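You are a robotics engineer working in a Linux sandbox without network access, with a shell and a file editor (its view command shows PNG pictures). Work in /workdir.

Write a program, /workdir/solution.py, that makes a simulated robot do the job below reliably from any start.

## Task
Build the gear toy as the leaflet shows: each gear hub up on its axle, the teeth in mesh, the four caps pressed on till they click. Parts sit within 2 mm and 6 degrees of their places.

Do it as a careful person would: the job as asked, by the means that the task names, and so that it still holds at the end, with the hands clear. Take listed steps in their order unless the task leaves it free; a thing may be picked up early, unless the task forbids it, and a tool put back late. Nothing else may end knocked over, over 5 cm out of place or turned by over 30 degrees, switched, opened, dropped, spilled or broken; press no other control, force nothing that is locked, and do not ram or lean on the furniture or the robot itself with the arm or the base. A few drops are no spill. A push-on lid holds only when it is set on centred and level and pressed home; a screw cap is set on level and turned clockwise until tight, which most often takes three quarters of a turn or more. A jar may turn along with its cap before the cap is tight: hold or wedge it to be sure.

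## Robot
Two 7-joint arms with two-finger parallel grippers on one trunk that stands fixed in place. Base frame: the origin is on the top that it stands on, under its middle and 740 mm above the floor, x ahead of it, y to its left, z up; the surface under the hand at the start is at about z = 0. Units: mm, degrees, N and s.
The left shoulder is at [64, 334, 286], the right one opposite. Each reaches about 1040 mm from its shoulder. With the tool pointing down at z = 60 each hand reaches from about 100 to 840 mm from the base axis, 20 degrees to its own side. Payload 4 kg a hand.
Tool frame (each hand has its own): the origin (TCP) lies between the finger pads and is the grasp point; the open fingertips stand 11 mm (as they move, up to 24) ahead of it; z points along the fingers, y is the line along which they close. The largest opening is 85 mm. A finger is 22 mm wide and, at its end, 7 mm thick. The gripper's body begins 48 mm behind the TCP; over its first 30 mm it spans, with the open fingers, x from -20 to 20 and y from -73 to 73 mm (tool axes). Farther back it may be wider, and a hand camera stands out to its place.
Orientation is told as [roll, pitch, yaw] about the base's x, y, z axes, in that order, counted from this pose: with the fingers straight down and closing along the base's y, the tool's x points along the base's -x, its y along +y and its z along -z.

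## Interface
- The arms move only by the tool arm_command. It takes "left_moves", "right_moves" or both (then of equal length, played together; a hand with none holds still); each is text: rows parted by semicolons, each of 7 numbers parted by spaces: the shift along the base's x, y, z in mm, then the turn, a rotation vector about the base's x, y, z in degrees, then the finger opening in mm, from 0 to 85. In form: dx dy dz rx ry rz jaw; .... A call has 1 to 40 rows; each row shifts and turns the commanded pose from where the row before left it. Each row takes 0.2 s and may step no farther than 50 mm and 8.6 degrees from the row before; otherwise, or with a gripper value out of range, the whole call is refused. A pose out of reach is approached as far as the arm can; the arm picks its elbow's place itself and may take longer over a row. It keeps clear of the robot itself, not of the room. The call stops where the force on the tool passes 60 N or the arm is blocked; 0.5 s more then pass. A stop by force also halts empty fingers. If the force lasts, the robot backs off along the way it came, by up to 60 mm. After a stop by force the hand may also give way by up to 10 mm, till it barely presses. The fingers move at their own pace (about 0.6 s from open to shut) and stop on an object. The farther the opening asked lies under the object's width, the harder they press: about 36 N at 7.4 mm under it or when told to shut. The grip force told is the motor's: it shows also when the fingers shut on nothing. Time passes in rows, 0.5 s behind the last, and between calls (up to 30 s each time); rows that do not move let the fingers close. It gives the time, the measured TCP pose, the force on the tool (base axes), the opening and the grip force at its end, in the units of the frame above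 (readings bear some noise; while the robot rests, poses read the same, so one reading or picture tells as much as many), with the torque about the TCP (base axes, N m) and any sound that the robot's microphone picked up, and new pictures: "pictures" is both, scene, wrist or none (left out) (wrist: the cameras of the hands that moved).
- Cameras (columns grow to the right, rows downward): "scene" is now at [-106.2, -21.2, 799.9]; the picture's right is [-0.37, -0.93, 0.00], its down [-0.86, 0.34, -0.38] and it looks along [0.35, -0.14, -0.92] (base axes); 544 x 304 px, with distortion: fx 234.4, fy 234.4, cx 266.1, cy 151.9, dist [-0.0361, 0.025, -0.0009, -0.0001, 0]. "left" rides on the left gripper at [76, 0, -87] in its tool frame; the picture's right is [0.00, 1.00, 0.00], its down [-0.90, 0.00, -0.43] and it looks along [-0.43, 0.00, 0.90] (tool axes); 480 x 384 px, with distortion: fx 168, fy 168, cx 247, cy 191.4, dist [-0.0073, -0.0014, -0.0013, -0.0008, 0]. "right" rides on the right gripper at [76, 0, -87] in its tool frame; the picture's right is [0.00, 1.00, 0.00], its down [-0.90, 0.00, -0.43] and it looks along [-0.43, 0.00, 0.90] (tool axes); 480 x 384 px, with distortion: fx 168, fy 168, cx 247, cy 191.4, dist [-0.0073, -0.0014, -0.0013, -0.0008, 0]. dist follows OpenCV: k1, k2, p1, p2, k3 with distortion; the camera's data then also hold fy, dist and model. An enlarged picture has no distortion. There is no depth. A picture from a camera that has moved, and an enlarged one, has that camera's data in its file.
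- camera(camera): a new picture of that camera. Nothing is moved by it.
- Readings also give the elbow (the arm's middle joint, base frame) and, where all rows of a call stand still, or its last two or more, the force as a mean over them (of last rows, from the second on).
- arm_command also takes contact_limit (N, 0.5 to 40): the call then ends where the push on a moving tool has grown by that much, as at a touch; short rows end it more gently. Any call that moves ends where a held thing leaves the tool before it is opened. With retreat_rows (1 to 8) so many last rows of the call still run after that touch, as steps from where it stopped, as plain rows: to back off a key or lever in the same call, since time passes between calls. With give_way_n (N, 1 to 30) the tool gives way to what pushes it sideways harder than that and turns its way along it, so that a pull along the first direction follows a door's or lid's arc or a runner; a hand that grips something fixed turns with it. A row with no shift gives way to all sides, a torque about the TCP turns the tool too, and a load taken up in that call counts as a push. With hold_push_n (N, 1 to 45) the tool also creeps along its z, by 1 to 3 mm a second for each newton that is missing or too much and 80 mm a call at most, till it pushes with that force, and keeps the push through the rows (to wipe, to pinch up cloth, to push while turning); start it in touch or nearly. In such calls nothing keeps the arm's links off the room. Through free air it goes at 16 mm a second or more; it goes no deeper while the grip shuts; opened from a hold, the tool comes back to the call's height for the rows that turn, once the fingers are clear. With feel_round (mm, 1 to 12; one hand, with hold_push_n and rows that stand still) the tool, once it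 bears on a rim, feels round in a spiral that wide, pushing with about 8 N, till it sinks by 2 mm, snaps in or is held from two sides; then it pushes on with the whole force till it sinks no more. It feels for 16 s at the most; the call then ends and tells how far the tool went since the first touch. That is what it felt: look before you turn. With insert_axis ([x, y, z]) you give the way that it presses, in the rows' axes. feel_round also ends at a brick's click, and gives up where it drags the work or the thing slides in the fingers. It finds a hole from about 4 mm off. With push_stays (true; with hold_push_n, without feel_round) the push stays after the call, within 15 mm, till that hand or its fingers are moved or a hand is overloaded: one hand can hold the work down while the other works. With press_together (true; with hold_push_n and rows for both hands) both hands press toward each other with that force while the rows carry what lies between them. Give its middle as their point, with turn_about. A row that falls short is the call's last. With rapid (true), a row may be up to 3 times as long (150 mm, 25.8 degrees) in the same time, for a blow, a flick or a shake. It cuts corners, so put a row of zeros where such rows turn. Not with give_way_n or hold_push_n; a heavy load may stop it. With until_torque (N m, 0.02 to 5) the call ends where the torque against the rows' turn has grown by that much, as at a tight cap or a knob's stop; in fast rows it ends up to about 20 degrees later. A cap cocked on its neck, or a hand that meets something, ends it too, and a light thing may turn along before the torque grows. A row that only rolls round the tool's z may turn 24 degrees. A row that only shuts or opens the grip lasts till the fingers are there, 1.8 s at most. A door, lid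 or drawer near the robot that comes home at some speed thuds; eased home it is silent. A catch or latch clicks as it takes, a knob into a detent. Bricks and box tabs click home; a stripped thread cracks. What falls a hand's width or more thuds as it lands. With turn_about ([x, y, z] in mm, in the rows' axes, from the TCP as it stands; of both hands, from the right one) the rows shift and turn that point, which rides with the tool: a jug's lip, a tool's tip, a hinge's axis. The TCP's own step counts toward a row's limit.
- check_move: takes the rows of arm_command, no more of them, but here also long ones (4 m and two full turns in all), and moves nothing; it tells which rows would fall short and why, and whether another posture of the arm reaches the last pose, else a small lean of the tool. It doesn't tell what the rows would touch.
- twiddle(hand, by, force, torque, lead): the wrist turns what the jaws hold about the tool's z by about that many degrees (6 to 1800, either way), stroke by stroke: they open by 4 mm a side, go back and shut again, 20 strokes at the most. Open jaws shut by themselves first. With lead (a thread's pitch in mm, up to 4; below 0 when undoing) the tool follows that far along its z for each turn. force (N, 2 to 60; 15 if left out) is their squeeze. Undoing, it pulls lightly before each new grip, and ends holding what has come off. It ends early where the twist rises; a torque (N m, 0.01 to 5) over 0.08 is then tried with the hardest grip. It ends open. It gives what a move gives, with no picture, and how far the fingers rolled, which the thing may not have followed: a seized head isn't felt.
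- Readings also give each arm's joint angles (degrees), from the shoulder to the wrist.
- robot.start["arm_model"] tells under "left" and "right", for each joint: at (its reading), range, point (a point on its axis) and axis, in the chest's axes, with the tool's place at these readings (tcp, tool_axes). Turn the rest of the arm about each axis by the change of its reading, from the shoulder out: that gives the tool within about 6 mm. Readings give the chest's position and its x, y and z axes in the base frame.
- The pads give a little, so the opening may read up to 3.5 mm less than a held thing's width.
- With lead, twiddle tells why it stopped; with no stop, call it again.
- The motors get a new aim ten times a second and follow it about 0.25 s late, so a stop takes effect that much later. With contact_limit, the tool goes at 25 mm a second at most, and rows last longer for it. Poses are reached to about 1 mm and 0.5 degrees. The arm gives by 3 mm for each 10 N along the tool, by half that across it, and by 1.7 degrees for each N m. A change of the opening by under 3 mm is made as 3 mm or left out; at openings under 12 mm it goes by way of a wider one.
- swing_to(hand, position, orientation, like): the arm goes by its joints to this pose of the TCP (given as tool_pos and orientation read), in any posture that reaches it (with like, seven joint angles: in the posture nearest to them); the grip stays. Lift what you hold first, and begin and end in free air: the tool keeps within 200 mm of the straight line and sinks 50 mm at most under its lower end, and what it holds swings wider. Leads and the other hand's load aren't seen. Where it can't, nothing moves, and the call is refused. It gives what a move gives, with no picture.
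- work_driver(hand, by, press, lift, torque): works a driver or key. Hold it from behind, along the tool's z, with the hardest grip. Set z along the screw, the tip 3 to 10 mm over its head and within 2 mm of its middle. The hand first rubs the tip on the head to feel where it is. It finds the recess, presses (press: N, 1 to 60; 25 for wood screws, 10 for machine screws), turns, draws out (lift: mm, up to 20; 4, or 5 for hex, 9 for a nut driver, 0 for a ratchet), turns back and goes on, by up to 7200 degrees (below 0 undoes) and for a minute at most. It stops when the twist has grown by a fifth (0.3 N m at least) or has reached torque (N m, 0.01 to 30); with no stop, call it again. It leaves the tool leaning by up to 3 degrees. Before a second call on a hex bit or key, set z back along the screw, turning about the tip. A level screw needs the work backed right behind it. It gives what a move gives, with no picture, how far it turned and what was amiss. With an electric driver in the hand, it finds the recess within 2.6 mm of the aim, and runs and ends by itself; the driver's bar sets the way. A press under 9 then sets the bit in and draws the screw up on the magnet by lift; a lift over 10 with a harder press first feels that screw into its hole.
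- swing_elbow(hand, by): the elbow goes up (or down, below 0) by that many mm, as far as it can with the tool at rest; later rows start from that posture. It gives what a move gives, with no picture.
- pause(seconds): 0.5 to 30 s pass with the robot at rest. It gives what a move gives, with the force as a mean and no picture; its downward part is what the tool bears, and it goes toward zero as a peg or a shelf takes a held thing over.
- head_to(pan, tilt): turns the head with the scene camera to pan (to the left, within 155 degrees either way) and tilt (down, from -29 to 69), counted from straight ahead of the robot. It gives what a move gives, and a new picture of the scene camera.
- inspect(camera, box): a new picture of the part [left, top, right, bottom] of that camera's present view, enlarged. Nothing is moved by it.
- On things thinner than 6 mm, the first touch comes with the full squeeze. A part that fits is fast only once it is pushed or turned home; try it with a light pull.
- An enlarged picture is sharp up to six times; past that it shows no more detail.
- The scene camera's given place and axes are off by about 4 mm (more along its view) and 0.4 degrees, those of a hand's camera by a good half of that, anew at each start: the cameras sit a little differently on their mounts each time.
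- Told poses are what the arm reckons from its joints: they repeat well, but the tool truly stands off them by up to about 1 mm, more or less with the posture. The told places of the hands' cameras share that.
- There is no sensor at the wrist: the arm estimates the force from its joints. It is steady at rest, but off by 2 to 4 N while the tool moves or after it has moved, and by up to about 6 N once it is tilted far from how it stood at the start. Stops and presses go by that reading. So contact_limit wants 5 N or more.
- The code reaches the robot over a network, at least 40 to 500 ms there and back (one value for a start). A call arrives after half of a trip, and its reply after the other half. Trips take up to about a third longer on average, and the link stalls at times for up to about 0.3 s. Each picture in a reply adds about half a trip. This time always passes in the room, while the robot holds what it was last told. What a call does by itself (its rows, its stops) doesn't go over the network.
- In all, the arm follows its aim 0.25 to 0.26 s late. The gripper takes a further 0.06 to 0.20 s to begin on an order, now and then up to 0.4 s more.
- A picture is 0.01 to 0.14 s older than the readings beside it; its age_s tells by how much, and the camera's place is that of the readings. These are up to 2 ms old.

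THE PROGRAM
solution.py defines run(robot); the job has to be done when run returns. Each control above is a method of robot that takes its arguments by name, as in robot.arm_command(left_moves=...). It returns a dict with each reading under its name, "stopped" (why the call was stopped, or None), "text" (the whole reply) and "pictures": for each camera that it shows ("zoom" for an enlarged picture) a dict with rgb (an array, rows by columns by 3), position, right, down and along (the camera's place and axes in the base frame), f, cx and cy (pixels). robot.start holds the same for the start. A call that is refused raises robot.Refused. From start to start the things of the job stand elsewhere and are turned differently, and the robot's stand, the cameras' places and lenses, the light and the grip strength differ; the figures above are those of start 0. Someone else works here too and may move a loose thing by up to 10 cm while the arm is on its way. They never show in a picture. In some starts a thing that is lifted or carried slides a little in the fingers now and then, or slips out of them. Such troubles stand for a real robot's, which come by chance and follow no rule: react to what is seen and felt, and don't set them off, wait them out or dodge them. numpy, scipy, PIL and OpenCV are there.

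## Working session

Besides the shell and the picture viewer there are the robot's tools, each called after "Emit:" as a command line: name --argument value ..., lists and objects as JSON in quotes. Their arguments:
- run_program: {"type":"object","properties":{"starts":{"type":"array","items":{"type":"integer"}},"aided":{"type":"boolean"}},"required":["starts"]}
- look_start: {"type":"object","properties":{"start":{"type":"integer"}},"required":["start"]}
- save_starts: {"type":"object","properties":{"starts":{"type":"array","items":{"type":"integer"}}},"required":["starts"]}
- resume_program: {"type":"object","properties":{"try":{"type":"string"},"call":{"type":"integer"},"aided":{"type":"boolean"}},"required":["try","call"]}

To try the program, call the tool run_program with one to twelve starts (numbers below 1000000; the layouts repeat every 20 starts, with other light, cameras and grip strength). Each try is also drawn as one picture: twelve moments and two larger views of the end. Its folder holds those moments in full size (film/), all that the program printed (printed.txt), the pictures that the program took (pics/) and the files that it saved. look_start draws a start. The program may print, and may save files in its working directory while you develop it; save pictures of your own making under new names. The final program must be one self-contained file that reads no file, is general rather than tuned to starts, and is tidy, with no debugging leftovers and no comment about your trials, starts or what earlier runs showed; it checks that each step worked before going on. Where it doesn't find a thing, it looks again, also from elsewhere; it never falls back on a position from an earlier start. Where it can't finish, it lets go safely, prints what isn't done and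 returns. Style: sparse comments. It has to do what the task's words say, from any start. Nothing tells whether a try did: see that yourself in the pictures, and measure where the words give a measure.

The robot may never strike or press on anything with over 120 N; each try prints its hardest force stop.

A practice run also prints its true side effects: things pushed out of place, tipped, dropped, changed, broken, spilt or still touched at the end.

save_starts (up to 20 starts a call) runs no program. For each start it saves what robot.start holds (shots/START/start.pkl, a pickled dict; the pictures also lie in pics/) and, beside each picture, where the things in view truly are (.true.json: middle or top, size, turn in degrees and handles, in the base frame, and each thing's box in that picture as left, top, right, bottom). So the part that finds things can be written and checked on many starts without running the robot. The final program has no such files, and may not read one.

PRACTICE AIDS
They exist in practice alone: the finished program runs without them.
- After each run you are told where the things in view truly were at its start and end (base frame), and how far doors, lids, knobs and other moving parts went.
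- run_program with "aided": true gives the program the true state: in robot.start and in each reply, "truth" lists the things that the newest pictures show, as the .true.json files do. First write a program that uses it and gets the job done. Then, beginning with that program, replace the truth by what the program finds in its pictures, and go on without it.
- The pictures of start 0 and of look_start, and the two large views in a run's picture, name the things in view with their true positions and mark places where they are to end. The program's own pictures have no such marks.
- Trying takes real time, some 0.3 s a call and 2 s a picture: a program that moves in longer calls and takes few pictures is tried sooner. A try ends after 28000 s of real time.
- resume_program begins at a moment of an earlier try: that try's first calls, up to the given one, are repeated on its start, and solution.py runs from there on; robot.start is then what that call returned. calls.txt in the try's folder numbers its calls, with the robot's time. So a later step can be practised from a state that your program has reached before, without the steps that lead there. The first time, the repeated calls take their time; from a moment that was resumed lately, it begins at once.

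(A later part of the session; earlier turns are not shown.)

Emit:
run_program --starts '[0]' --aided true

```text
start 0: the program ran to its end; ended at 13 s after 16 calls; force stops 0; side effects: none; picture: runs/003_start0/film.png
truly, at the start (base frame, mm): gear board middle [294.0, -111.0, 26.0], turned -87.0 degrees; red gear middle [419.0, -17.0, 17.0], turned -172.0 degrees; yellow gear middle [261.0, -468.0, 10.0], turned 150.0 degrees; blue gear middle [324.0, 120.0, 10.0], turned -165.0 degrees; green gear middle [212.0, 144.0, 10.0], turned -110.0 degrees; axle cap middle [289.0, 256.0, 9.0], turned -174.0 degrees; axle cap middle [423.0, -90.0, 9.0], turned -97.0 degrees; axle cap middle [164.0, -368.0, 9.0], turned 70.0 degrees; axle cap middle [122.0, -125.0, 9.0], turned -82.0 degrees; leaflet middle [579.0, -100.0, 133.0], turned -90.0 degrees
truly, at the end (base frame, mm): gear board middle [294.0, -111.0, 26.0], turned -87.0 degrees; red gear middle [419.0, -17.0, 17.0], turned -172.0 degrees; yellow gear middle [261.0, -468.0, 10.0], turned 150.0 degrees; blue gear middle [324.0, 120.0, 10.0], turned -165.0 degrees; green gear middle [212.0, 144.0, 10.0], turned -110.0 degrees; axle cap middle [289.0, 256.0, 9.0], turned -174.0 degrees; axle cap middle [423.0, -90.0, 9.0], turned -97.0 degrees; axle cap middle [164.0, -368.0, 9.0], turned 70.0 degrees; axle cap middle [122.0, -125.0, 9.0], turned -82.0 degrees; top plate middle [325.0, 385.0, 24.0], turned -86.0 degrees; lantern rib middle [270.0, 523.0, 75.0], turned -90.0 degrees; lantern rib middle [315.0, 523.0, 75.0], turned -90.0 degrees; lantern rib middle [360.0, 523.0, 75.0], turned -90.0 degrees; leaflet middle [579.0, -100.0, 133.0], turned -90.0 degrees; lantern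 base middle [285.0, 700.0, 78.0], turned -90.0 degrees
8604,  0.3387, -0.3807]), 'along': array([ 0.3542, -0.1394, -0.9247]), 'f': 617.5, 'cx': 414.9, 'cy': 404.3, 'age_s': 0.022} (307, 544, 3)
2.51 times; it has an f, cx and cy of its own
{'position': array([ 263.3, -101.8,  287.8]), 'right': array([2.e-04, 1.e+00, 7.e-04]), 'down': array([ 9.027e-01, -5.000e-04,  4.302e-01]), 'along': array([ 4.302e-01,  5.000e-04, -9.027e-01]), 'f': 421.8, 'cx': 244.4, 'cy': 334.1, 'age_s': 0.032} (384, 480, 3)
[{'name': 'gear board', 'centre': [294.0, -111.0, 26.0], 'size': [225.0, 120.0, 52.0], 'yaw': -87.0, 'tilt': 0, 'foot_top_z': [0.0, 52.0]}, {'name': 'red gear', 'centre': [419.0, -17.0, 17.0], 'size': [72.0, 71.0, 33.0], 'yaw': -172.0, 'tilt': 0, 'foot_top_z': [0.0, 33.0]}, {'name': 'yellow gear', 'centre': [261.0, -468.0, 10.0], 'size': [44.0, 45.0, 20.0], 'yaw': 150.0, 'tilt': 0, 'foot_top_z': [0.0, 20.0]}, {'name': 'blue gear', 'centre': [324.0, 120.0, 10.0], 'size': [63.0, 63.0, 20.0], 'yaw': -165.0, 'tilt': 0, 'foot_top_z': [0.0, 20.0]}, {'name': 'green gear', 'centre': [212.0, 144.0, 10.0], 'size': [54.0, 54.0, 20.0], 'yaw': -110.0, 'tilt': 0, 'foot_top_z': [0.0, 20.0]}, {'name': 'axle cap', 'centre': [289.0, 256.0, 9.0], 'size': [17.0, 17.0, 17.0], 'yaw': -174.0, 'tilt': 0, 'foot_top_z': [0.0, 17.0]}, {'name': 'axle cap', 'centre': [423.0, -90.0, 9.0], 'size': [17.0, 17.0, 17.0], 'yaw': -97.0, 'tilt': 0, 'foot_top_z': [0.0, 17.0]}, {'name': 'axle cap', 'centre': [164.0, -368.0, 9.0], 'size': [17.0, 17.0, 17.0], 'yaw': 70.0, 'tilt': 0, 'foot_top_z': [0.0, 17.0]}, {'name': 'axle cap', 'centre': [122.0, -125.0, 9.0], 'size': [17.0, 17.0, 17.0], 'yaw': -82.0, 'tilt': 0, 'foot_top_z': [0.0, 17.0]}, {'name': 'top plate', 'centre': [325.0, 385.0, 24.0], 'size': [152.0, 132.0,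 48.0], 'yaw': -86.0, 'tilt': 0, 'foot_top_z': [0.0, 48.0]}, {'name': 'lantern rib', 'centre': [270.0, 523.0, 75.0], 'size': [41.0, 6.0, 137.0], 'yaw': -90.0, 'tilt': 0, 'foot_top_z': [7.0, 144.0]}, {'name': 'lantern rib', 'centre': [315.0, 523.0, 75.0], 'size': [41.0, 6.0, 137.0], 'yaw': -90.0, 'tilt': 0, 'foot_top_z': [7.0, 144.0]}, {'name': 'lantern rib', 'centre': [360.0, 523.0, 75.0], 'size': [41.0, 6.0, 137.0], 'yaw': -90.0, 'tilt': 0, 'foot_top_z': [7.0, 144.0]}, {'name': 'leaflet', 'centre': [579.0, -100.0, 133.0], 'size': [420.0, 193.0, 265.0], 'yaw': -90.0, 'tilt': 0, 'foot_top_z': [0.0, 265.0]}, {'name': 'lantern base', 'centre': [285.0, 700.0, 78.0], 'size': [164.0, 142.0, 156.0], 'yaw': -90.0, 'tilt': 0, 'foot_top_z': [0.0, 156.0]}]
```

```bash
cd /workdir; ls runs/003_start0 runs/003_start0/pics; cat runs/003_start0/calls.txt | cut -c1-200; head -c 5000 runs/003_start0/printed.txt
cat > mont.py <<'E'
import sys
from PIL import Image, ImageDraw
def mont(files,out,cols=3,scale=1):
    ims=[Image.open(f).convert('RGB') for f in files]
    w=int(max(i.width for i in ims)*scale);h=int(max(i.height for i in ims)*scale)
    M=Image.new('RGB',(w*cols,h*((len(ims)+cols-1)//cols)))
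    for k,i in enumerate(ims):
        i=i.resize((int(i.width*scale),int(i.height*scale)),Image.LANCZOS)
        ImageDraw.Draw(i).text((2,2),'/'.join(files[k].split('/')[-3::2]),fill=(255,0,255))
        M.paste(i,(k%cols*w,k//cols*h))
    M.save(out)
if __name__=='__main__':
    mont(sys.argv[4:],sys.argv[1],int(sys.argv[2]),float(sys.argv[3]))
E
python3 mont.py pics/a.png 2 1.5 $(ls runs/003_start0/pics/*.png | grep -v 000_ | head -4); python3 mont.py pics/b.png 3 1.2 $(ls runs/003_start0/pics/*.png | grep -v 000_ | tail -n +5)
```

```text
runs/003_start0:
calls.txt
film
film.png
pics
printed.txt
solution.py

runs/003_start0/pics:
000_left.json
000_left.png
000_right.json
000_right.png
000_scene.json
000_scene.png
002_zoom.json
002_zoom.png
003_zoom.json
003_zoom.png
004_zoom.json
004_zoom.png
005_zoom.json
005_zoom.png
006_left.json
006_left.png
008_zoom.json
008_zoom.png
009_zoom.json
009_zoom.png
010_left.json
010_left.png
011_zoom.json
011_zoom.png
013_left.json
013_left.png
014_zoom.json
014_zoom.png
017_left.json
017_left.png
018_zoom.json
018_zoom.png
1 2.3 s arm_command
2 2.4 s inspect
3 2.5 s inspect
4 2.6 s inspect
5 2.7 s inspect
6 5.5 s arm_command
7 5.6 s inspect
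8 5.7 s inspect
9 7.1 s arm_command
10 7.2 s inspect
11 8.6 s arm_command
12 9.9 s arm_command
13 10.0 s inspect
14 12.2 s arm_command
15 13.2 s arm_command
16 13.3 s inspect
['Refused', '__class__', '__delattr__', '__dict__', '__dir__', '__doc__', '__eq__', '__firstlineno__', '__format__', '__ge__', '__getattr__', '__getattribute__', '__getstate__', '__gt__', '__hash__', '__init__', '__init_subclass__', '__le__', '__lt__', '__module__', '__ne__', '__new__', '__reduce__', '__reduce_ex__', '__repr__', '__setattr__', '__sizeof__', '__static_attributes__', '__str__', '__subclasshook__', '__weakref__', '_answer', '_n', 'start']
[{'name': 'gear board', 'centre': [294.0, -111.0, 26.0], 'size': [225.0, 120.0, 52.0], 'yaw': -87.0, 'tilt': 0, 'foot_top_z': [0.0, 52.0]}, {'name': 'red gear', 'centre': [419.0, -17.0, 17.0], 'size': [72.0, 71.0, 33.0], 'yaw': -172.0, 'tilt': 0, 'foot_top_z': [0.0, 33.0]}, {'name': 'yellow gear', 'centre': [261.0, -468.0, 10.0], 'size': [44.0, 45.0, 20.0], 'yaw': 150.0, 'tilt': 0, 'foot_top_z': [0.0, 20.0]}, {'name': 'blue gear', 'centre': [324.0, 120.0, 10.0], 'size': [63.0, 63.0, 20.0], 'yaw': -165.0, 'tilt': 0, 'foot_top_z': [0.0, 20.0]}, {'name': 'green gear', 'centre': [212.0, 144.0, 10.0], 'size': [54.0, 54.0, 20.0], 'yaw': -110.0, 'tilt': 0, 'foot_top_z': [0.0, 20.0]}, {'name': 'axle cap', 'centre': [289.0, 256.0, 9.0], 'size': [17.0, 17.0, 17.0], 'yaw': -174.0, 'tilt': 0, 'foot_top_z': [0.0, 17.0]}, {'name': 'axle cap', 'centre': [423.0, -90.0, 9.0], 'size': [17.0, 17.0, 17.0], 'yaw': -97.0, 'tilt': 0, 'foot_top_z': [0.0, 17.0]}, {'name': 'axle cap', 'centre': [164.0, -368.0, 9.0], 'size': [17.0, 17.0, 17.0], 'yaw': 70.0, 'tilt': 0, 'foot_top_z': [0.0, 17.0]}, {'name': 'axle cap', 'centre': [122.0, -125.0, 9.0], 'size': [17.0, 17.0, 17.0], 'yaw':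 -82.0, 'tilt': 0, 'foot_top_z': [0.0, 17.0]}, {'name': 'leaflet', 'centre': [579.0, -100.0, 133.0], 'size': [420.0, 193.0, 265.0], 'yaw': -90.0, 'tilt': 0, 'foot_top_z': [0.0, 265.0]}]
t: 2.3
left_tool_pos: [299.8, 250.7, 299.4]
left_orientation: [-0.1, -0.1, 0.0]
left_force: [-0.5, -0.7, -0.1]
left_wrist_torque: [0.03, -0.19, -0.12]
left_width: 85.1
left_finger_force: 0.1
left_joint angles: [29.5, -6.9, 10.2, 114.3, 1.2, 72.4, 160.3]
left_elbow: [18.9, 358.9, 704.1]
right_tool_pos: [483.0, -498.2, 247.3]
right_orientation: [0.0, 0.0, 0.0]
right_force: [0.2, -0.1, -0.2]
right_wrist_torque: [-0.04, -0.05, 0.02]
right_width: 85.1
right_finger_force: 0.1
right_joint angles: [5.7, 26.0, 41.3, 90.0, -17.8, 70.8, -141.4]
right_elbow: [248.1, -318.1, 662.0]
left joints allow a turn about the tool's z of: [20.0, -340.0]
chest position: [-0.1, -0.1, 285.7]
chest axes: [[1.0, 0.0001, 0.0], [-0.0001, 1.0, 0.0], [0.0, 0.0, 1.0]]
head pan, tilt: [-21.5, 67.6]
2.63 times; it has an f, cx and cy of its own
{'position': array([-106.2,  -21.2,  799.9]), 'right': array([-0.3663, -0.9305,  0.    ]), 'down': array([-0.8604,  0.3387, -0.3807]), 'along': array([ 0.3542, -0.1394, -0.9247]), 'f': 617.5, 'cx': 414.9, 'cy': 404.3, 'age_s': 0.022} (307, 544, 3)
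2.51 times; it has an f, cx and cy of its own
{'position': array([ 263.3, -101.8,  287.8]), 'right': array([2.e-04, 1.e+00, 7.e-04]), 'down': array([ 9.027e-01, -5.000e-04,  4.302e-01]), 'along': array([ 4.302e-01,  5.000e-04, -9.027e-01]), 'f': 421.8, 'cx': 244.4, 'cy': 334.1, 'age_s': 0.032} (384, 480, 3)
[{'name': 'gear board', 'centre': [294.0, -111.0, 26.0], 'size': [225.0, 120.0, 52.0], 'yaw': -87.0, 'tilt': 0, 'foot_top_z': [0.0, 52.0]}, {'name': 'red gear', 'centre': [419.0, -17.0, 17.0], 'size': [72.0, 71.0, 33.0], 'yaw': -172.0, 'tilt': 0, 'foot_top_z': [0.0, 33.0]}, {'name': 'yellow gear', 'centre': [261.0, -468.0, 10.0], 'size': [44.0, 45.0, 20.0], 'yaw': 150.0, 'tilt': 0, 'foot_top_z': [0.0, 20.0]}, {'name': 'blue gear', 'centre': [324.0, 120.0, 10.0], 'size': [63.0, 63.0, 20.0], 'yaw': -165.0, 'tilt': 0, 'foot_top_z': [0.0, 20.0]}, {'name': 'green gear', 'centre': [212.0, 144.0, 10.0], 'size': [54.0, 54.0, 20.0], 'yaw': -110.0, 'tilt': 0, 'foot_top_z': [0.0, 20.0]}, {'name': 'axle cap', 'centre': [289.0, 256.0, 9.0], 'size': [17.0, 17.0, 17.0], 'yaw': -174.0, 'tilt': 0, 'foot_top_z': [0.0, 17.0]}, {'name': 'axle cap', 'centre': [423.0, -90.0, 9.0], 'size': [17.0, 17.0, 17.0], 'yaw': -97.0, 'tilt': 0, 'foot_top_z': [0.0, 17.0]}, {'name': 'axle cap', 'centre': [164.0, -368.0, 9.0], 'size': [17.0, 17.0, 17.0], 'yaw': 70.0, 'tilt': 0, 'foot_top_z': [0.0, 17.0]}, {'name': 'axle cap', 'centre': [122.0, -125.0, 9.0], 'size': [17.0, 17.0, 17.0], 'yaw': -82.0, 'tilt': 0, 'foot_top_z': [0.0, 17.0]}, {'name': 'top plate', 'centre': [325.0, 385.0, 24.0], 'size': [152.0, 132.0, 48.0], 'yaw': -86.0, 'tilt': 0, 'foot_top_z': [0.0, 48.0]}, {'name': 'lantern rib', 'centre': [270.0, 523.0, 75.0], 'size': [41.0, 6.0, 137.0], 'yaw': -90.0, 'tilt': 0, 'foot_top_z': [7.0, 144.0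]}, {'name': 'lantern rib', 'centre': [315.0, 523.0, 75.0], 'size': [41.0, 6.0, 137.0], 'yaw': -90.0, 'tilt': 0, 'foot_top_z': [7.0, 144.0]}, {'name': 'lantern rib', 'centre': [360.0, 523.0, 75.0], 'size': [41.0, 6.0, 137.0], 'yaw': -90.0, 'tilt': 0, 'foot_top_z': [7.0, 144.0]}, {'name': 'leaflet', 'centre': [579
```

View /workdir/pics/a.png

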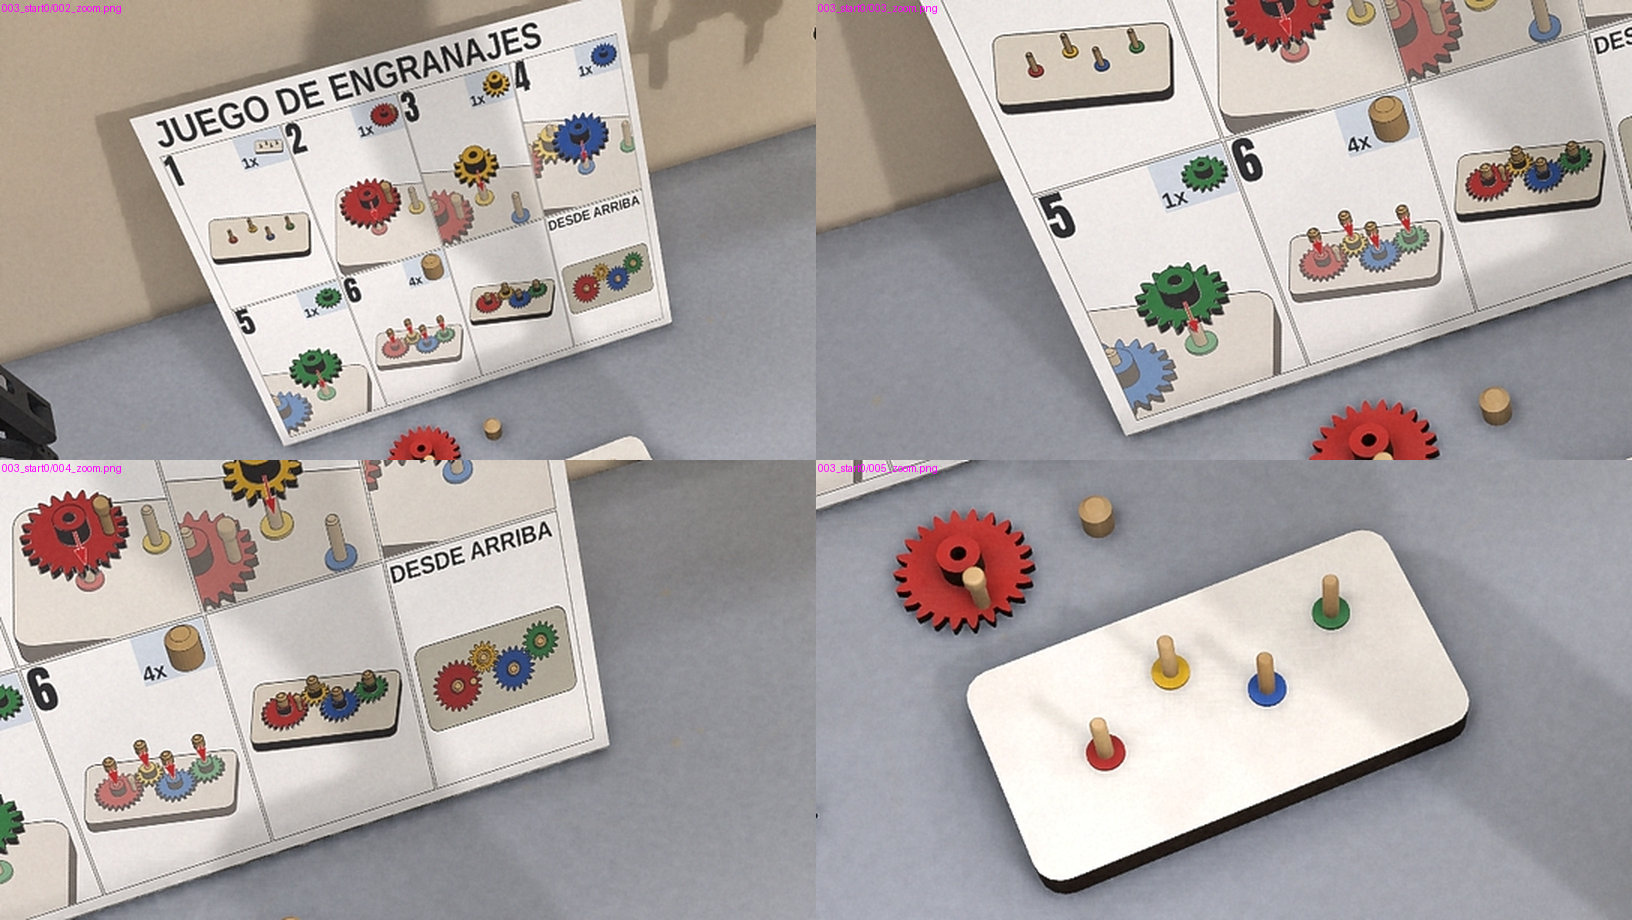

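View /workdir/pics/b.png

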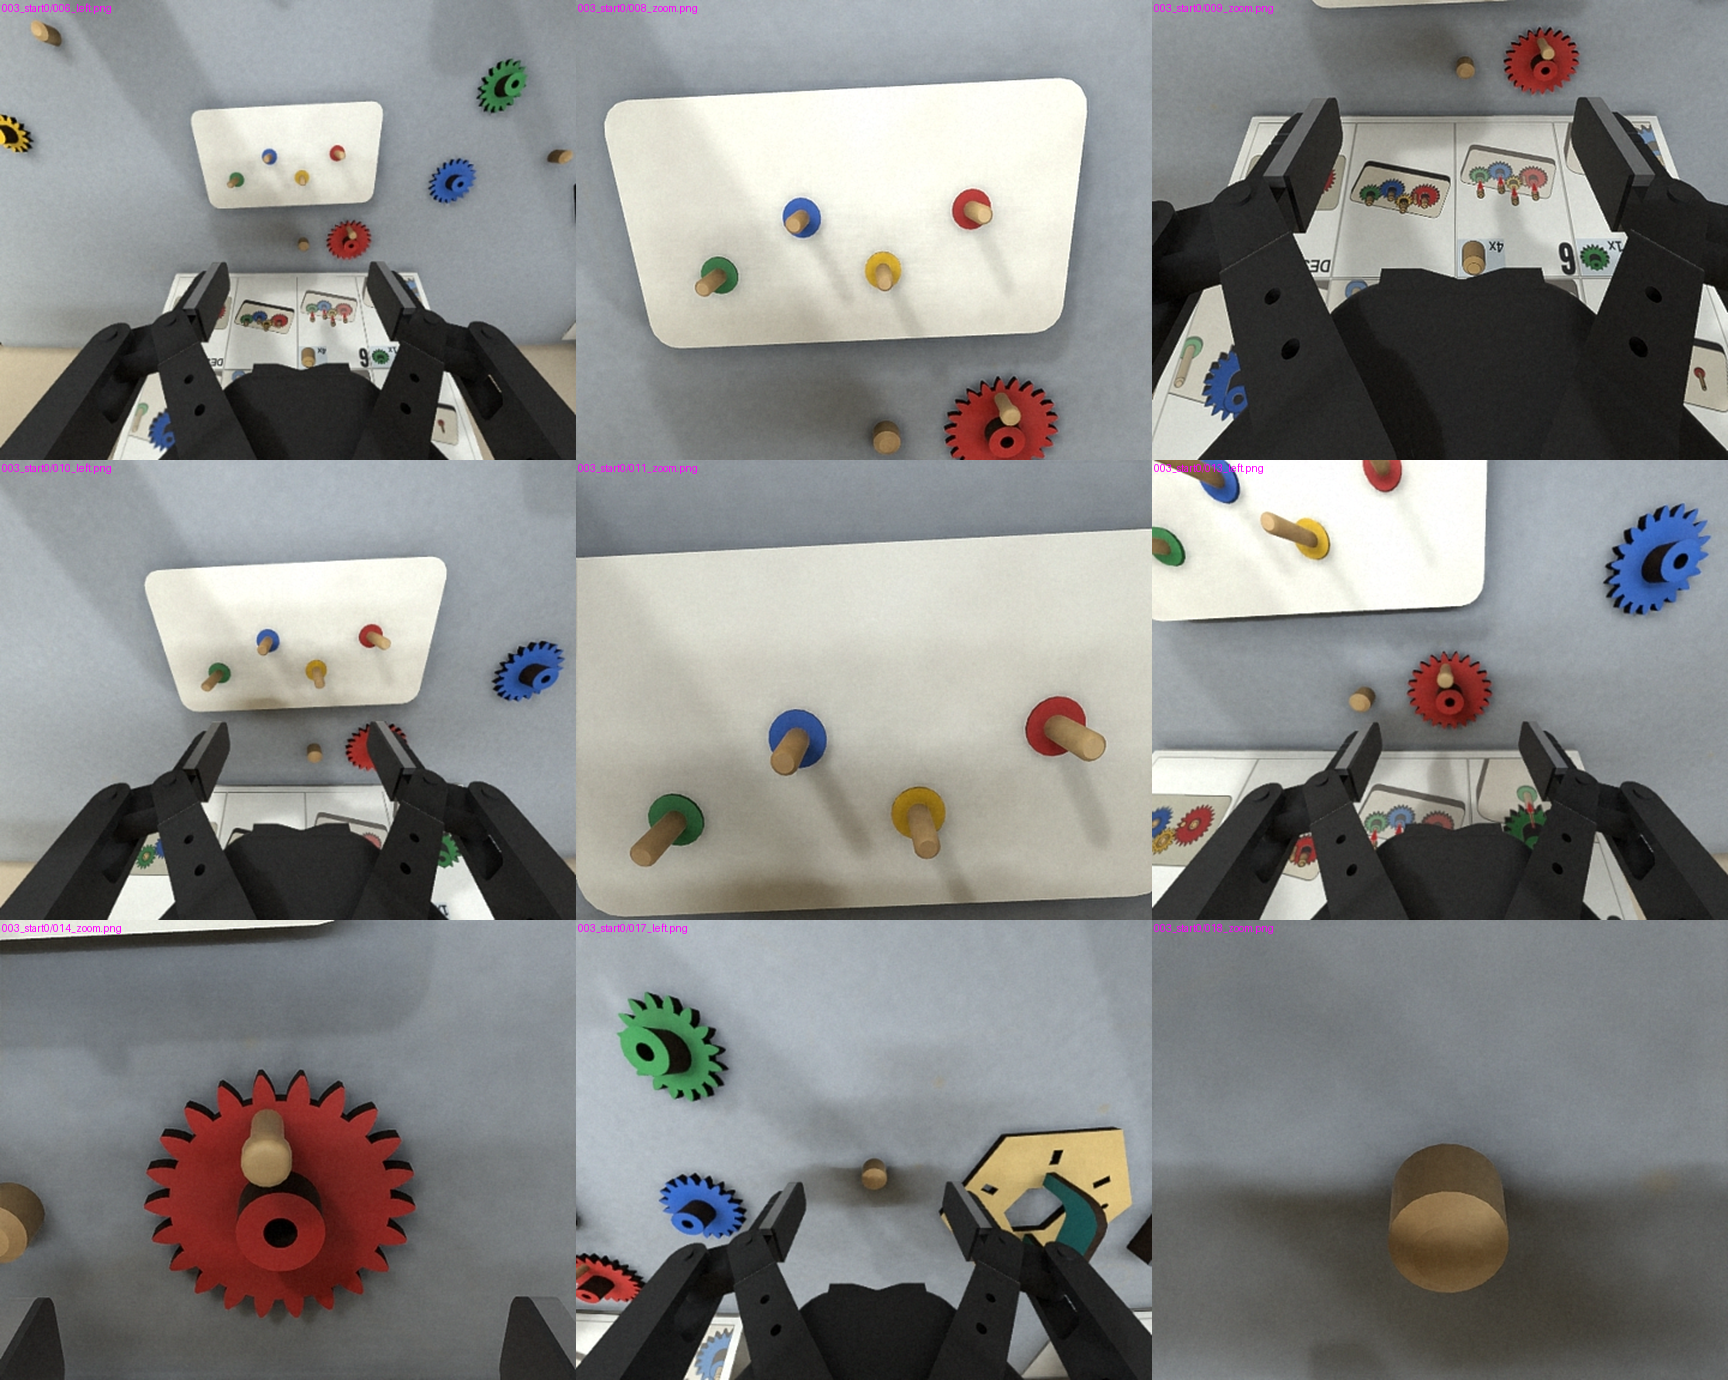

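```bash
cd /workdir; cat > exlib.py <<'E'
import numpy as np, pickle
from scipy.spatial.transform import Rotation as Rot
R0=np.diag([-1.,1,-1])
def rpy(r): return Rot.from_euler('xyz',r,degrees=True)
class X:
    def __init__(s,robot):
        s.r=robot; s.st=robot.start; s.jaw={'left':85,'right':85}; s.log=[]
    def mv(s,hand,p,o=(0,0,0),jaw=None,step=45,**kw):
        if jaw is not None: s.jaw[hand]=jaw
        d=np.array(p,float)-np.array(s.st[hand+'_tool_pos'])
        rv=(rpy(o)*rpy(s.st[hand+'_orientation']).inv()).as_rotvec(degrees=True)
        n=int(max(np.ceil(np.linalg.norm(d)/step),np.ceil(np.linalg.norm(rv)/8),1))
        rows=';'.join(' '.join(f'{v:.3f}' for v in [*(d/n),*(rv/n),s.jaw[hand]]) for _ in range(n))
        s.st=s.r.arm_command(**{hand+'_moves':rows},**kw)
        s.say(hand); return s.st
    def say(s,hand):
        t=s.st; print(hand,t['t'],t[hand+'_tool_pos'],t[hand+'_orientation'],'F',t[hand+'_force'],'w',t[hand+'_width'],t[hand+'_finger_force'],t['stopped'],[l for l in t['text'].split('\n') if not l.startswith(('left_','right_','t:','chest','head','left joints','right joints'))])
    def zoom(s,cam,P,half_mm,name=''):
        if cam=='scene': c=s.r.start['pictures']['scene']; o=c['position']; A=np.array([c['right'],c['down'],c['along']])
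        else:
            c=s.r.start['pictures'][cam]; R=rpy(s.st[cam+'_orientation']).as_matrix()@R0
            o=np.array(s.st[cam+'_tool_pos'])+R@[76,0,-87]; A=np.array([[0,1,0],[-.9025,0,-.4308],[-.4308,0,.9025]])@R.T
        q=A@(np.array(P)-o); u=c['cx']+c['f']*q[0]/q[2]; v=c['cy']+c['f']*q[1]/q[2]; h=c['f']*half_mm/q[2]
        r=s.r.inspect(camera=cam,box=[int(u-h*1.25),int(v-h),int(u+h*1.25),int(v+h)])
        s.log.append((name,cam,r['pictures']['zoom'],s.st[cam+'_tool_pos'] if cam!='scene' else None,s.st[cam+'_orientation'] if cam!='scene' else None))
        pickle.dump(s.log,open('log.pkl','wb'))
        return r
E
cat > body.py <<'E'
def run(robot):
    x=X(robot)
    x.mv('left',[400,-230,190]); x.zoom('left',[505,-258,55],60,'leaf')
    x.mv('left',[330,-110,120]); x.zoom('left',[294,-111,20],100,'board')
    x.mv('left',[370,-110,120]); x.zoom('left',[294,-111,20],100,'board')
    x.mv('left',[330,-60,120],(0,0,-60)); x.zoom('left',[294,-111,20],100,'board')
    x.mv('left',[294,-111,120],(0,0,-120)); x.zoom('left',[294,-111,20],100,'board')
    x.mv('left',[294,-111,120],(0,0,-180)); x.zoom('left',[294,-111,20],100,'board')
    x.mv('left',[294,-111,120],(0,0,-90))
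    x.mv('left',[294,20,120],(0,0,-90))
    x.mv('left',[294,20,40],(0,0,-90)); x.zoom('left',[294,-70,30],50,'board')
    x.mv('left',[294,20,100],(0,0,-90))
    x.mv('left',[324,120,60],(0,0,-90)); x.zoom('left',[324,120,10],40,'blue')
    x.mv('left',[324,120,60],(0,0,0)); x.zoom('left',[324,120,10],40,'blue')
    x.mv('left',[212,144,60],(0,0,0)); x.zoom('left',[212,144,10],35,'green')
    x.mv('left',[212,144,60],(0,0,-90)); x.zoom('left',[212,144,10],35,'green')
    x.mv('left',[419,-17,80],(0,0,-90)); x.zoom('left',[419,-17,10],45,'red')
    x.mv('left',[419,-17,80],(0,0,0)); x.zoom('left',[419,-17,10],45,'red')
    x.mv('right',[261,-468,60],(0,0,0)); x.zoom('right',[261,-468,10],30,'yellow')
    x.mv('right',[261,-468,60],(0,0,90)); x.zoom('right',[261,-468,10],30,'yellow')
    x.mv('left',[289,256,80],(0,0,0),jaw=40)
    x.mv('left',[289,256,30],(0,0,0)); x.zoom('left',[289,256,10],20,'cap')
    x.mv('left',[289,256,26],(0,0,0),jaw=0)
    x.mv('left',[289,256,26],(0,0,0),jaw=0); x.zoom('left',[289,256,10],30,'cap')
    x.mv('left',[289,256,50],(0,0,0),jaw=40)
E
cat exlib.py body.py > solution.py
sed -i "s/x.mv('left',\[289,256,26\],(0,0,0),jaw=0)$/x.mv('left',[289,256,24],(0,0,0)); x.mv('left',[289,256,24],(0,0,0),jaw=0)/" solution.py
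cat >> solution.py <<'E'
    x.mv('left',[240,230,50],(0,0,0),jaw=17)
    x.mv('left',[240,230,50],(0,0,0),jaw=17)
    x.mv('left',[240,230,10],(0,0,0),step=5,contact_limit=6)
    x.mv('left',[240,230,50],(0,0,0),jaw=22)
    x.mv('left',[240,230,50],(0,0,0),jaw=22)
    x.mv('left',[240,230,10],(0,0,0),step=5,contact_limit=6)
    x.mv('left',[240,230,50],(0,0,0),jaw=40)
    x.mv('left',[240,230,50],(0,0,0),jaw=40)
    x.mv('left',[240,230,10],(0,0,0),step=5,contact_limit=6)
    x.mv('left',[240,230,50],(0,0,0),jaw=0)
    x.mv('left',[240,230,50],(0,0,0),jaw=0)
    x.mv('left',[240,230,10],(0,0,0),step=5,contact_limit=6)
    x.mv('left',[240,230,100],(0,0,0),jaw=85)
    print(robot.check_move(left_moves='-200 -230 -60 0 0 0 85')['text'])
    print(robot.check_move(left_moves='-50 -100 -60 0 0 0 85;-50 -100 0 0 0 0 85;-50 0 0 0 0 0 85;-50 0 0 0 0 0 85; 0 0 0 0 0 100 85'))
E
```

```text
(no output)
```

Emit:
run_program --starts '[0]'

```text
start 0: the program ran to its end; ended at 55 s after 56 calls; force stops 0; side effects: none; picture: runs/004_start0/film.png
truly, at the start (base frame, mm): gear board middle [294.0, -111.0, 26.0], turned -87.0 degrees; red gear middle [419.0, -17.0, 17.0], turned -172.0 degrees; yellow gear middle [261.0, -468.0, 10.0], turned 150.0 degrees; blue gear middle [324.0, 120.0, 10.0], turned -165.0 degrees; green gear middle [212.0, 144.0, 10.0], turned -110.0 degrees; axle cap middle [289.0, 256.0, 9.0], turned -174.0 degrees; axle cap middle [423.0, -90.0, 9.0], turned -97.0 degrees; axle cap middle [164.0, -368.0, 9.0], turned 70.0 degrees; axle cap middle [122.0, -125.0, 9.0], turned -82.0 degrees; leaflet middle [579.0, -100.0, 133.0], turned -90.0 degrees
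truly, at the end (base frame, mm): gear board middle [294.0, -111.0, 26.0], turned -87.0 degrees; red gear middle [419.0, -17.0, 17.0], turned -172.0 degrees; yellow gear middle [261.0, -468.0, 10.0], turned 150.0 degrees; blue gear middle [324.0, 120.0, 10.0], turned -165.0 degrees; green gear middle [212.0, 144.0, 10.0], turned -110.0 degrees; axle cap middle [288.0, 253.0, 9.0], turned -164.0 degrees; axle cap middle [423.0, -90.0, 9.0], turned -97.0 degrees; axle cap middle [164.0, -368.0, 9.0], turned 70.0 degrees; axle cap middle [122.0, -125.0, 9.0], turned -82.0 degrees; top plate middle [325.0, 385.0, 24.0], turned -86.0 degrees; lantern rib middle [270.0, 523.0, 75.0], turned -90.0 degrees; lantern rib middle [315.0, 523.0, 75.0], turned -90.0 degrees; lantern rib middle [360.0, 523.0, 75.0], turned -90.0 degrees
56.3, 235.0, 48.8] [0.4, 0.9, 0.0] F [1.5, 1.8, 0.6] w 22.1 0.1 None ['left hand out of reach, approached as far as the arm can: row 1 (row 1: joint 4 at its end (1 is at the shoulder); short by 18.0 mm and 1.0 degrees)']
left 48.4 [256.6, 234.0, 45.1] [0.4, 0.9, 0.0] F [0.2, 1.6, 0.3] w 22.1 0.1 None ['left hand out of reach, approached as far as the arm can: row 2 (row 2: joint 4 at its end (1 is at the shoulder); short by 6.0 mm and 0.0 degrees)']
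left 49.2 [255.7, 232.7, 46.2] [0.4, 0.8, 0.0] F [-0.1, 1.9, 0.6] w 40.0 0.0 None ['left hand out of reach, approached as far as the arm can: row 1 (row 1: joint 4 at its end (1 is at the shoulder); short by 16.0 mm and 1.0 degrees)']
left 49.9 [254.1, 232.1, 46.3] [0.4, 0.9, 0.0] F [0.8, 1.7, 0.0] w 40.0 0.1 None ['left hand out of reach, approached as far as the arm can: row 1 (row 1: joint 4 at its end (1 is at the shoulder); short by 15.0 mm and 1.0 degrees)']
left 50.9 [254.2, 230.8, 41.8] [0.6, 1.4, 0.0] F [-0.9, 0.4, 1.5] w 40.0 0.0 None ['left hand out of reach, approached as far as the arm can: row 2 (row 2: joint 4 at its end (1 is at the shoulder); short by 6.0 mm and 0.0 degrees)']
left 52.2 [253.7, 230.1, 44.0] [0.6, 1.4, 0.0] F [-0.1, 1.2, -1.1] w 0.0 28.9 None ['left hand out of reach, approached as far as the arm can: row 1 (row 1: joint 4 at its end (1 is at the shoulder); short by 15.0 mm and 2.0 degrees)']
left 53.0 [252.8, 230.4, 45.1] [0.6, 1.4, 0.0] F [0.6, 1.9, -1.3] w 0.0 28.7 None ['left hand out of reach, approached as far as the arm can: row 1 (row 1: joint 4 at its end (1 is at the shoulder); short by 14.0 mm and 2.0 degrees)']
left 54.0 [252.3, 228.9, 41.3] [0.6, 1.4, 0.0] F [-1.0, 2.7, 1.3] w 0.0 29.7 None ['left hand out of reach, approached as far as the arm can: row 2 (row 2: joint 4 at its end (1 is at the shoulder); short by 6.0 mm and 1.0 degrees)']
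left 55.0 [240.2, 230.8, 100.0] [0.0, -0.2, 0.0] F [-0.8, 0.3, -0.9] w 85.1 0.0 None []
left hand would fall short: row 1 (row 1: the arm would meet the robot's body; short by 47.0 mm and 0.0 degrees; no clear posture reaches the last pose from here)
{'stopped': None, 'text': "left hand would fall short: row 3, 4, 5 (row 3: the arm would meet the robot's body; short by 4.0 mm and 0.0 degrees; no clear posture reaches the last pose from here)", 'left hand would fall short': "row 3, 4, 5 (row 3: the arm would meet the robot's body; short by 4.0 mm and 0.0 degrees; no clear posture reaches the last pose from here)", 'pictures': {}}
```

```bash
cd /workdir; cut -c1-220 runs/004_start0/printed.txt | head -34; ls runs/004_start0; python3 mont.py pics/a.png 5 0.8 $(ls runs/004_start0/pics/*zoom.png)
```

```text
left 1.8 [400.0, -230.6, 189.3] [0.2, 0.0, 0.0] F [0.0, 2.0, 1.0] w 85.1 0.1 None []
left 3.3 [330.1, -109.1, 121.5] [-0.3, -0.2, 0.0] F [-0.8, 0.4, 0.8] w 85.1 0.0 None []
left 4.2 [369.1, -110.4, 118.5] [0.0, 0.2, -0.1] F [-0.7, -0.2, 1.6] w 85.1 0.0 None []
left 6.4 [330.9, -59.7, 120.9] [0.1, -0.1, -60.0] F [-0.6, 0.3, -1.0] w 85.1 0.1 None []
left 9.3 [297.6, -106.5, 120.0] [0.1, 0.0, -114.5] F [-0.6, 1.1, -0.7] w 85.1 0.0 None ['left hand out of reach, approached as far as the arm can: row 8 (row 8: joint 6, 7 at its end (1 is at the shoulder); short by 6.0 
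left 10.2 [297.3, -106.5, 120.1] [0.1, 0.0, -114.5] F [-0.5, 1.1, -0.7] w 85.1 0.1 None ['left hand out of reach, approached as far as the arm can: row 1 (row 1: joint 6, 7 at its end (1 is at the shoulder); short by 1.0
left 11.7 [293.7, -110.8, 120.1] [0.1, 0.0, -90.2] F [-1.4, 1.1, 0.7] w 85.1 0.0 None []
left 13.0 [294.1, 21.2, 119.6] [-0.3, -0.1, -89.8] F [0.2, 0.2, 0.5] w 85.1 0.0 None []
left 13.9 [294.0, 19.0, 40.1] [0.1, 0.2, -90.3] F [-0.8, 1.1, 0.7] w 85.1 0.0 None []
left 15.0 [294.1, 20.0, 100.7] [-0.2, 0.1, -89.8] F [1.2, 0.3, 0.4] w 85.1 0.0 None []
left 16.3 [324.0, 120.0, 59.1] [0.3, -0.2, -90.3] F [-0.2, 0.2, -0.5] w 85.1 0.2 None []
left 19.4 [323.6, 120.2, 60.4] [0.1, 0.1, 0.4] F [-1.4, 0.0, -0.5] w 85.1 0.1 None []
left 20.7 [212.7, 144.0, 60.3] [-0.1, -0.5, -0.3] F [1.8, -0.2, 0.6] w 85.1 0.0 None []
left 23.8 [211.5, 142.9, 60.6] [-0.3, 0.4, -90.0] F [-1.1, 0.1, 0.0] w 85.1 0.2 None []
left 25.6 [419.1, -16.1, 78.7] [-0.1, 0.6, -89.9] F [-1.5, 0.5, -1.0] w 85.1 0.1 None []
left 28.7 [419.0, -17.2, 80.6] [0.2, -0.5, 0.1] F [-1.2, 0.3, 1.3] w 85.1 0.0 None []
right 30.9 [260.5, -467.7, 59.9] [0.0, -0.1, -0.1] F [-0.5, 0.9, 0.4] w 85.1 0.1 None []
right 34.0 [261.5, -468.2, 59.8] [0.2, 0.1, 90.5] F [-0.1, 1.6, 0.7] w 85.1 0.1 None []
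left 36.2 [288.0, 256.3, 80.3] [0.0, -0.3, -0.1] F [-0.7, 0.2, 0.3] w 39.7 0.2 None []
left 37.2 [289.4, 255.3, 29.7] [0.2, 0.4, 0.4] F [-1.1, 0.4, 1.6] w 39.7 0.1 None []
left 38.1 [289.0, 256.2, 24.8] [-0.1, -0.2, -0.1] F [0.5, 0.1, 0.9] w 39.7 0.0 None []
left 39.4 [288.9, 256.2, 24.3] [-0.1, -0.2, -0.1] F [0.1, 1.0, 1.5] w 16.8 35.8 None []
left 40.1 [289.1, 256.1, 25.2] [0.1, 0.3, -0.1] F [-0.1, 1.6, 0.5] w 16.8 36.3 None []
left 41.6 [288.7, 255.1, 50.0] [0.1, 0.1, 0.2] F [-0.5, 1.2, -1.2] w 40.0 0.2 None []
left 43.7 [264.1, 241.8, 50.5] [0.0, -0.1, 0.1] F [-0.5, 1.2, -0.5] w 16.8 0.0 None ['left hand out of reach, approached as far as the arm can: row 2 (row 2: joint 4 at its end (1 is at the shoulder); short by 26.0 mm an
left 44.4 [260.6, 238.7, 50.4] [0.2, 0.4, 0.0] F [0.2, 1.3, -0.3] w 16.8 0.2 None ['left hand out of reach, approached as far as the arm can: row 1 (row 1: joint 4 at its end (1 is at the shoulder); short by 23.0 mm and 
left 45.4 [260.3, 237.9, 47.6] [0.2, 0.4, 0.1] F [0.2, 1.0, 1.1] w 16.8 0.0 None ['left hand out of reach, approached as far as the arm can: row 2 (row 2: joint 4 at its end (1 is at the shoulder); short by 6.0 mm and 0.
left 46.7 [258.6, 236.3, 47.8] [0.4, 0.9, 0.0] F [0.0, 1.3, 0.4] w 22.1 0.0 None ['left hand out of reach, approached as far as the arm can: row 1 (row 1: joint 4 at its end (1 is at the shoulder); short by 20.0 mm and 1
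left 47.4 [256.3, 235.0, 48.8] [0.4, 0.9, 0.0] F [1.5, 1.8, 0.6] w 22.1 0.1 None ['left hand out of reach, approached as far as the arm can: row 1 (row 1: joint 4 at its end (1 is at the shoulder); short by 18.0 mm and 1
left 48.4 [256.6, 234.0, 45.1] [0.4, 0.9, 0.0] F [0.2, 1.6, 0.3] w 22.1 0.1 None ['left hand out of reach, approached as far as the arm can: row 2 (row 2: joint 4 at its end (1 is at the shoulder); short by 6.0 mm and 0.
left 49.2 [255.7, 232.7, 46.2] [0.4, 0.8, 0.0] F [-0.1, 1.9, 0.6] w 40.0 0.0 None ['left hand out of reach, approached as far as the arm can: row 1 (row 1: joint 4 at its end (1 is at the shoulder); short by 16.0 mm and 
left 49.9 [254.1, 232.1, 46.3] [0.4, 0.9, 0.0] F [0.8, 1.7, 0.0] w 40.0 0.1 None ['left hand out of reach, approached as far as the arm can: row 1 (row 1: joint 4 at its end (1 is at the shoulder); short by 15.0 mm and 1
left 50.9 [254.2, 230.8, 41.8] [0.6, 1.4, 0.0] F [-0.9, 0.4, 1.5] w 40.0 0.0 None ['left hand out of reach, approached as far as the arm can: row 2 (row 2: joint 4 at its end (1 is at the shoulder); short by 6.0 mm and 0
left 52.2 [253.7, 230.1, 44.0] [0.6, 1.4, 0.0] F [-0.1, 1.2, -1.1] w 0.0 28.9 None ['left hand out of reach, approached as far as the arm can: row 1 (row 1: joint 4 at its end (1 is at the shoulder); short by 15.0 mm and
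calls.txt
film
film.png
log.pkl
pics
printed.txt
solution.py
```

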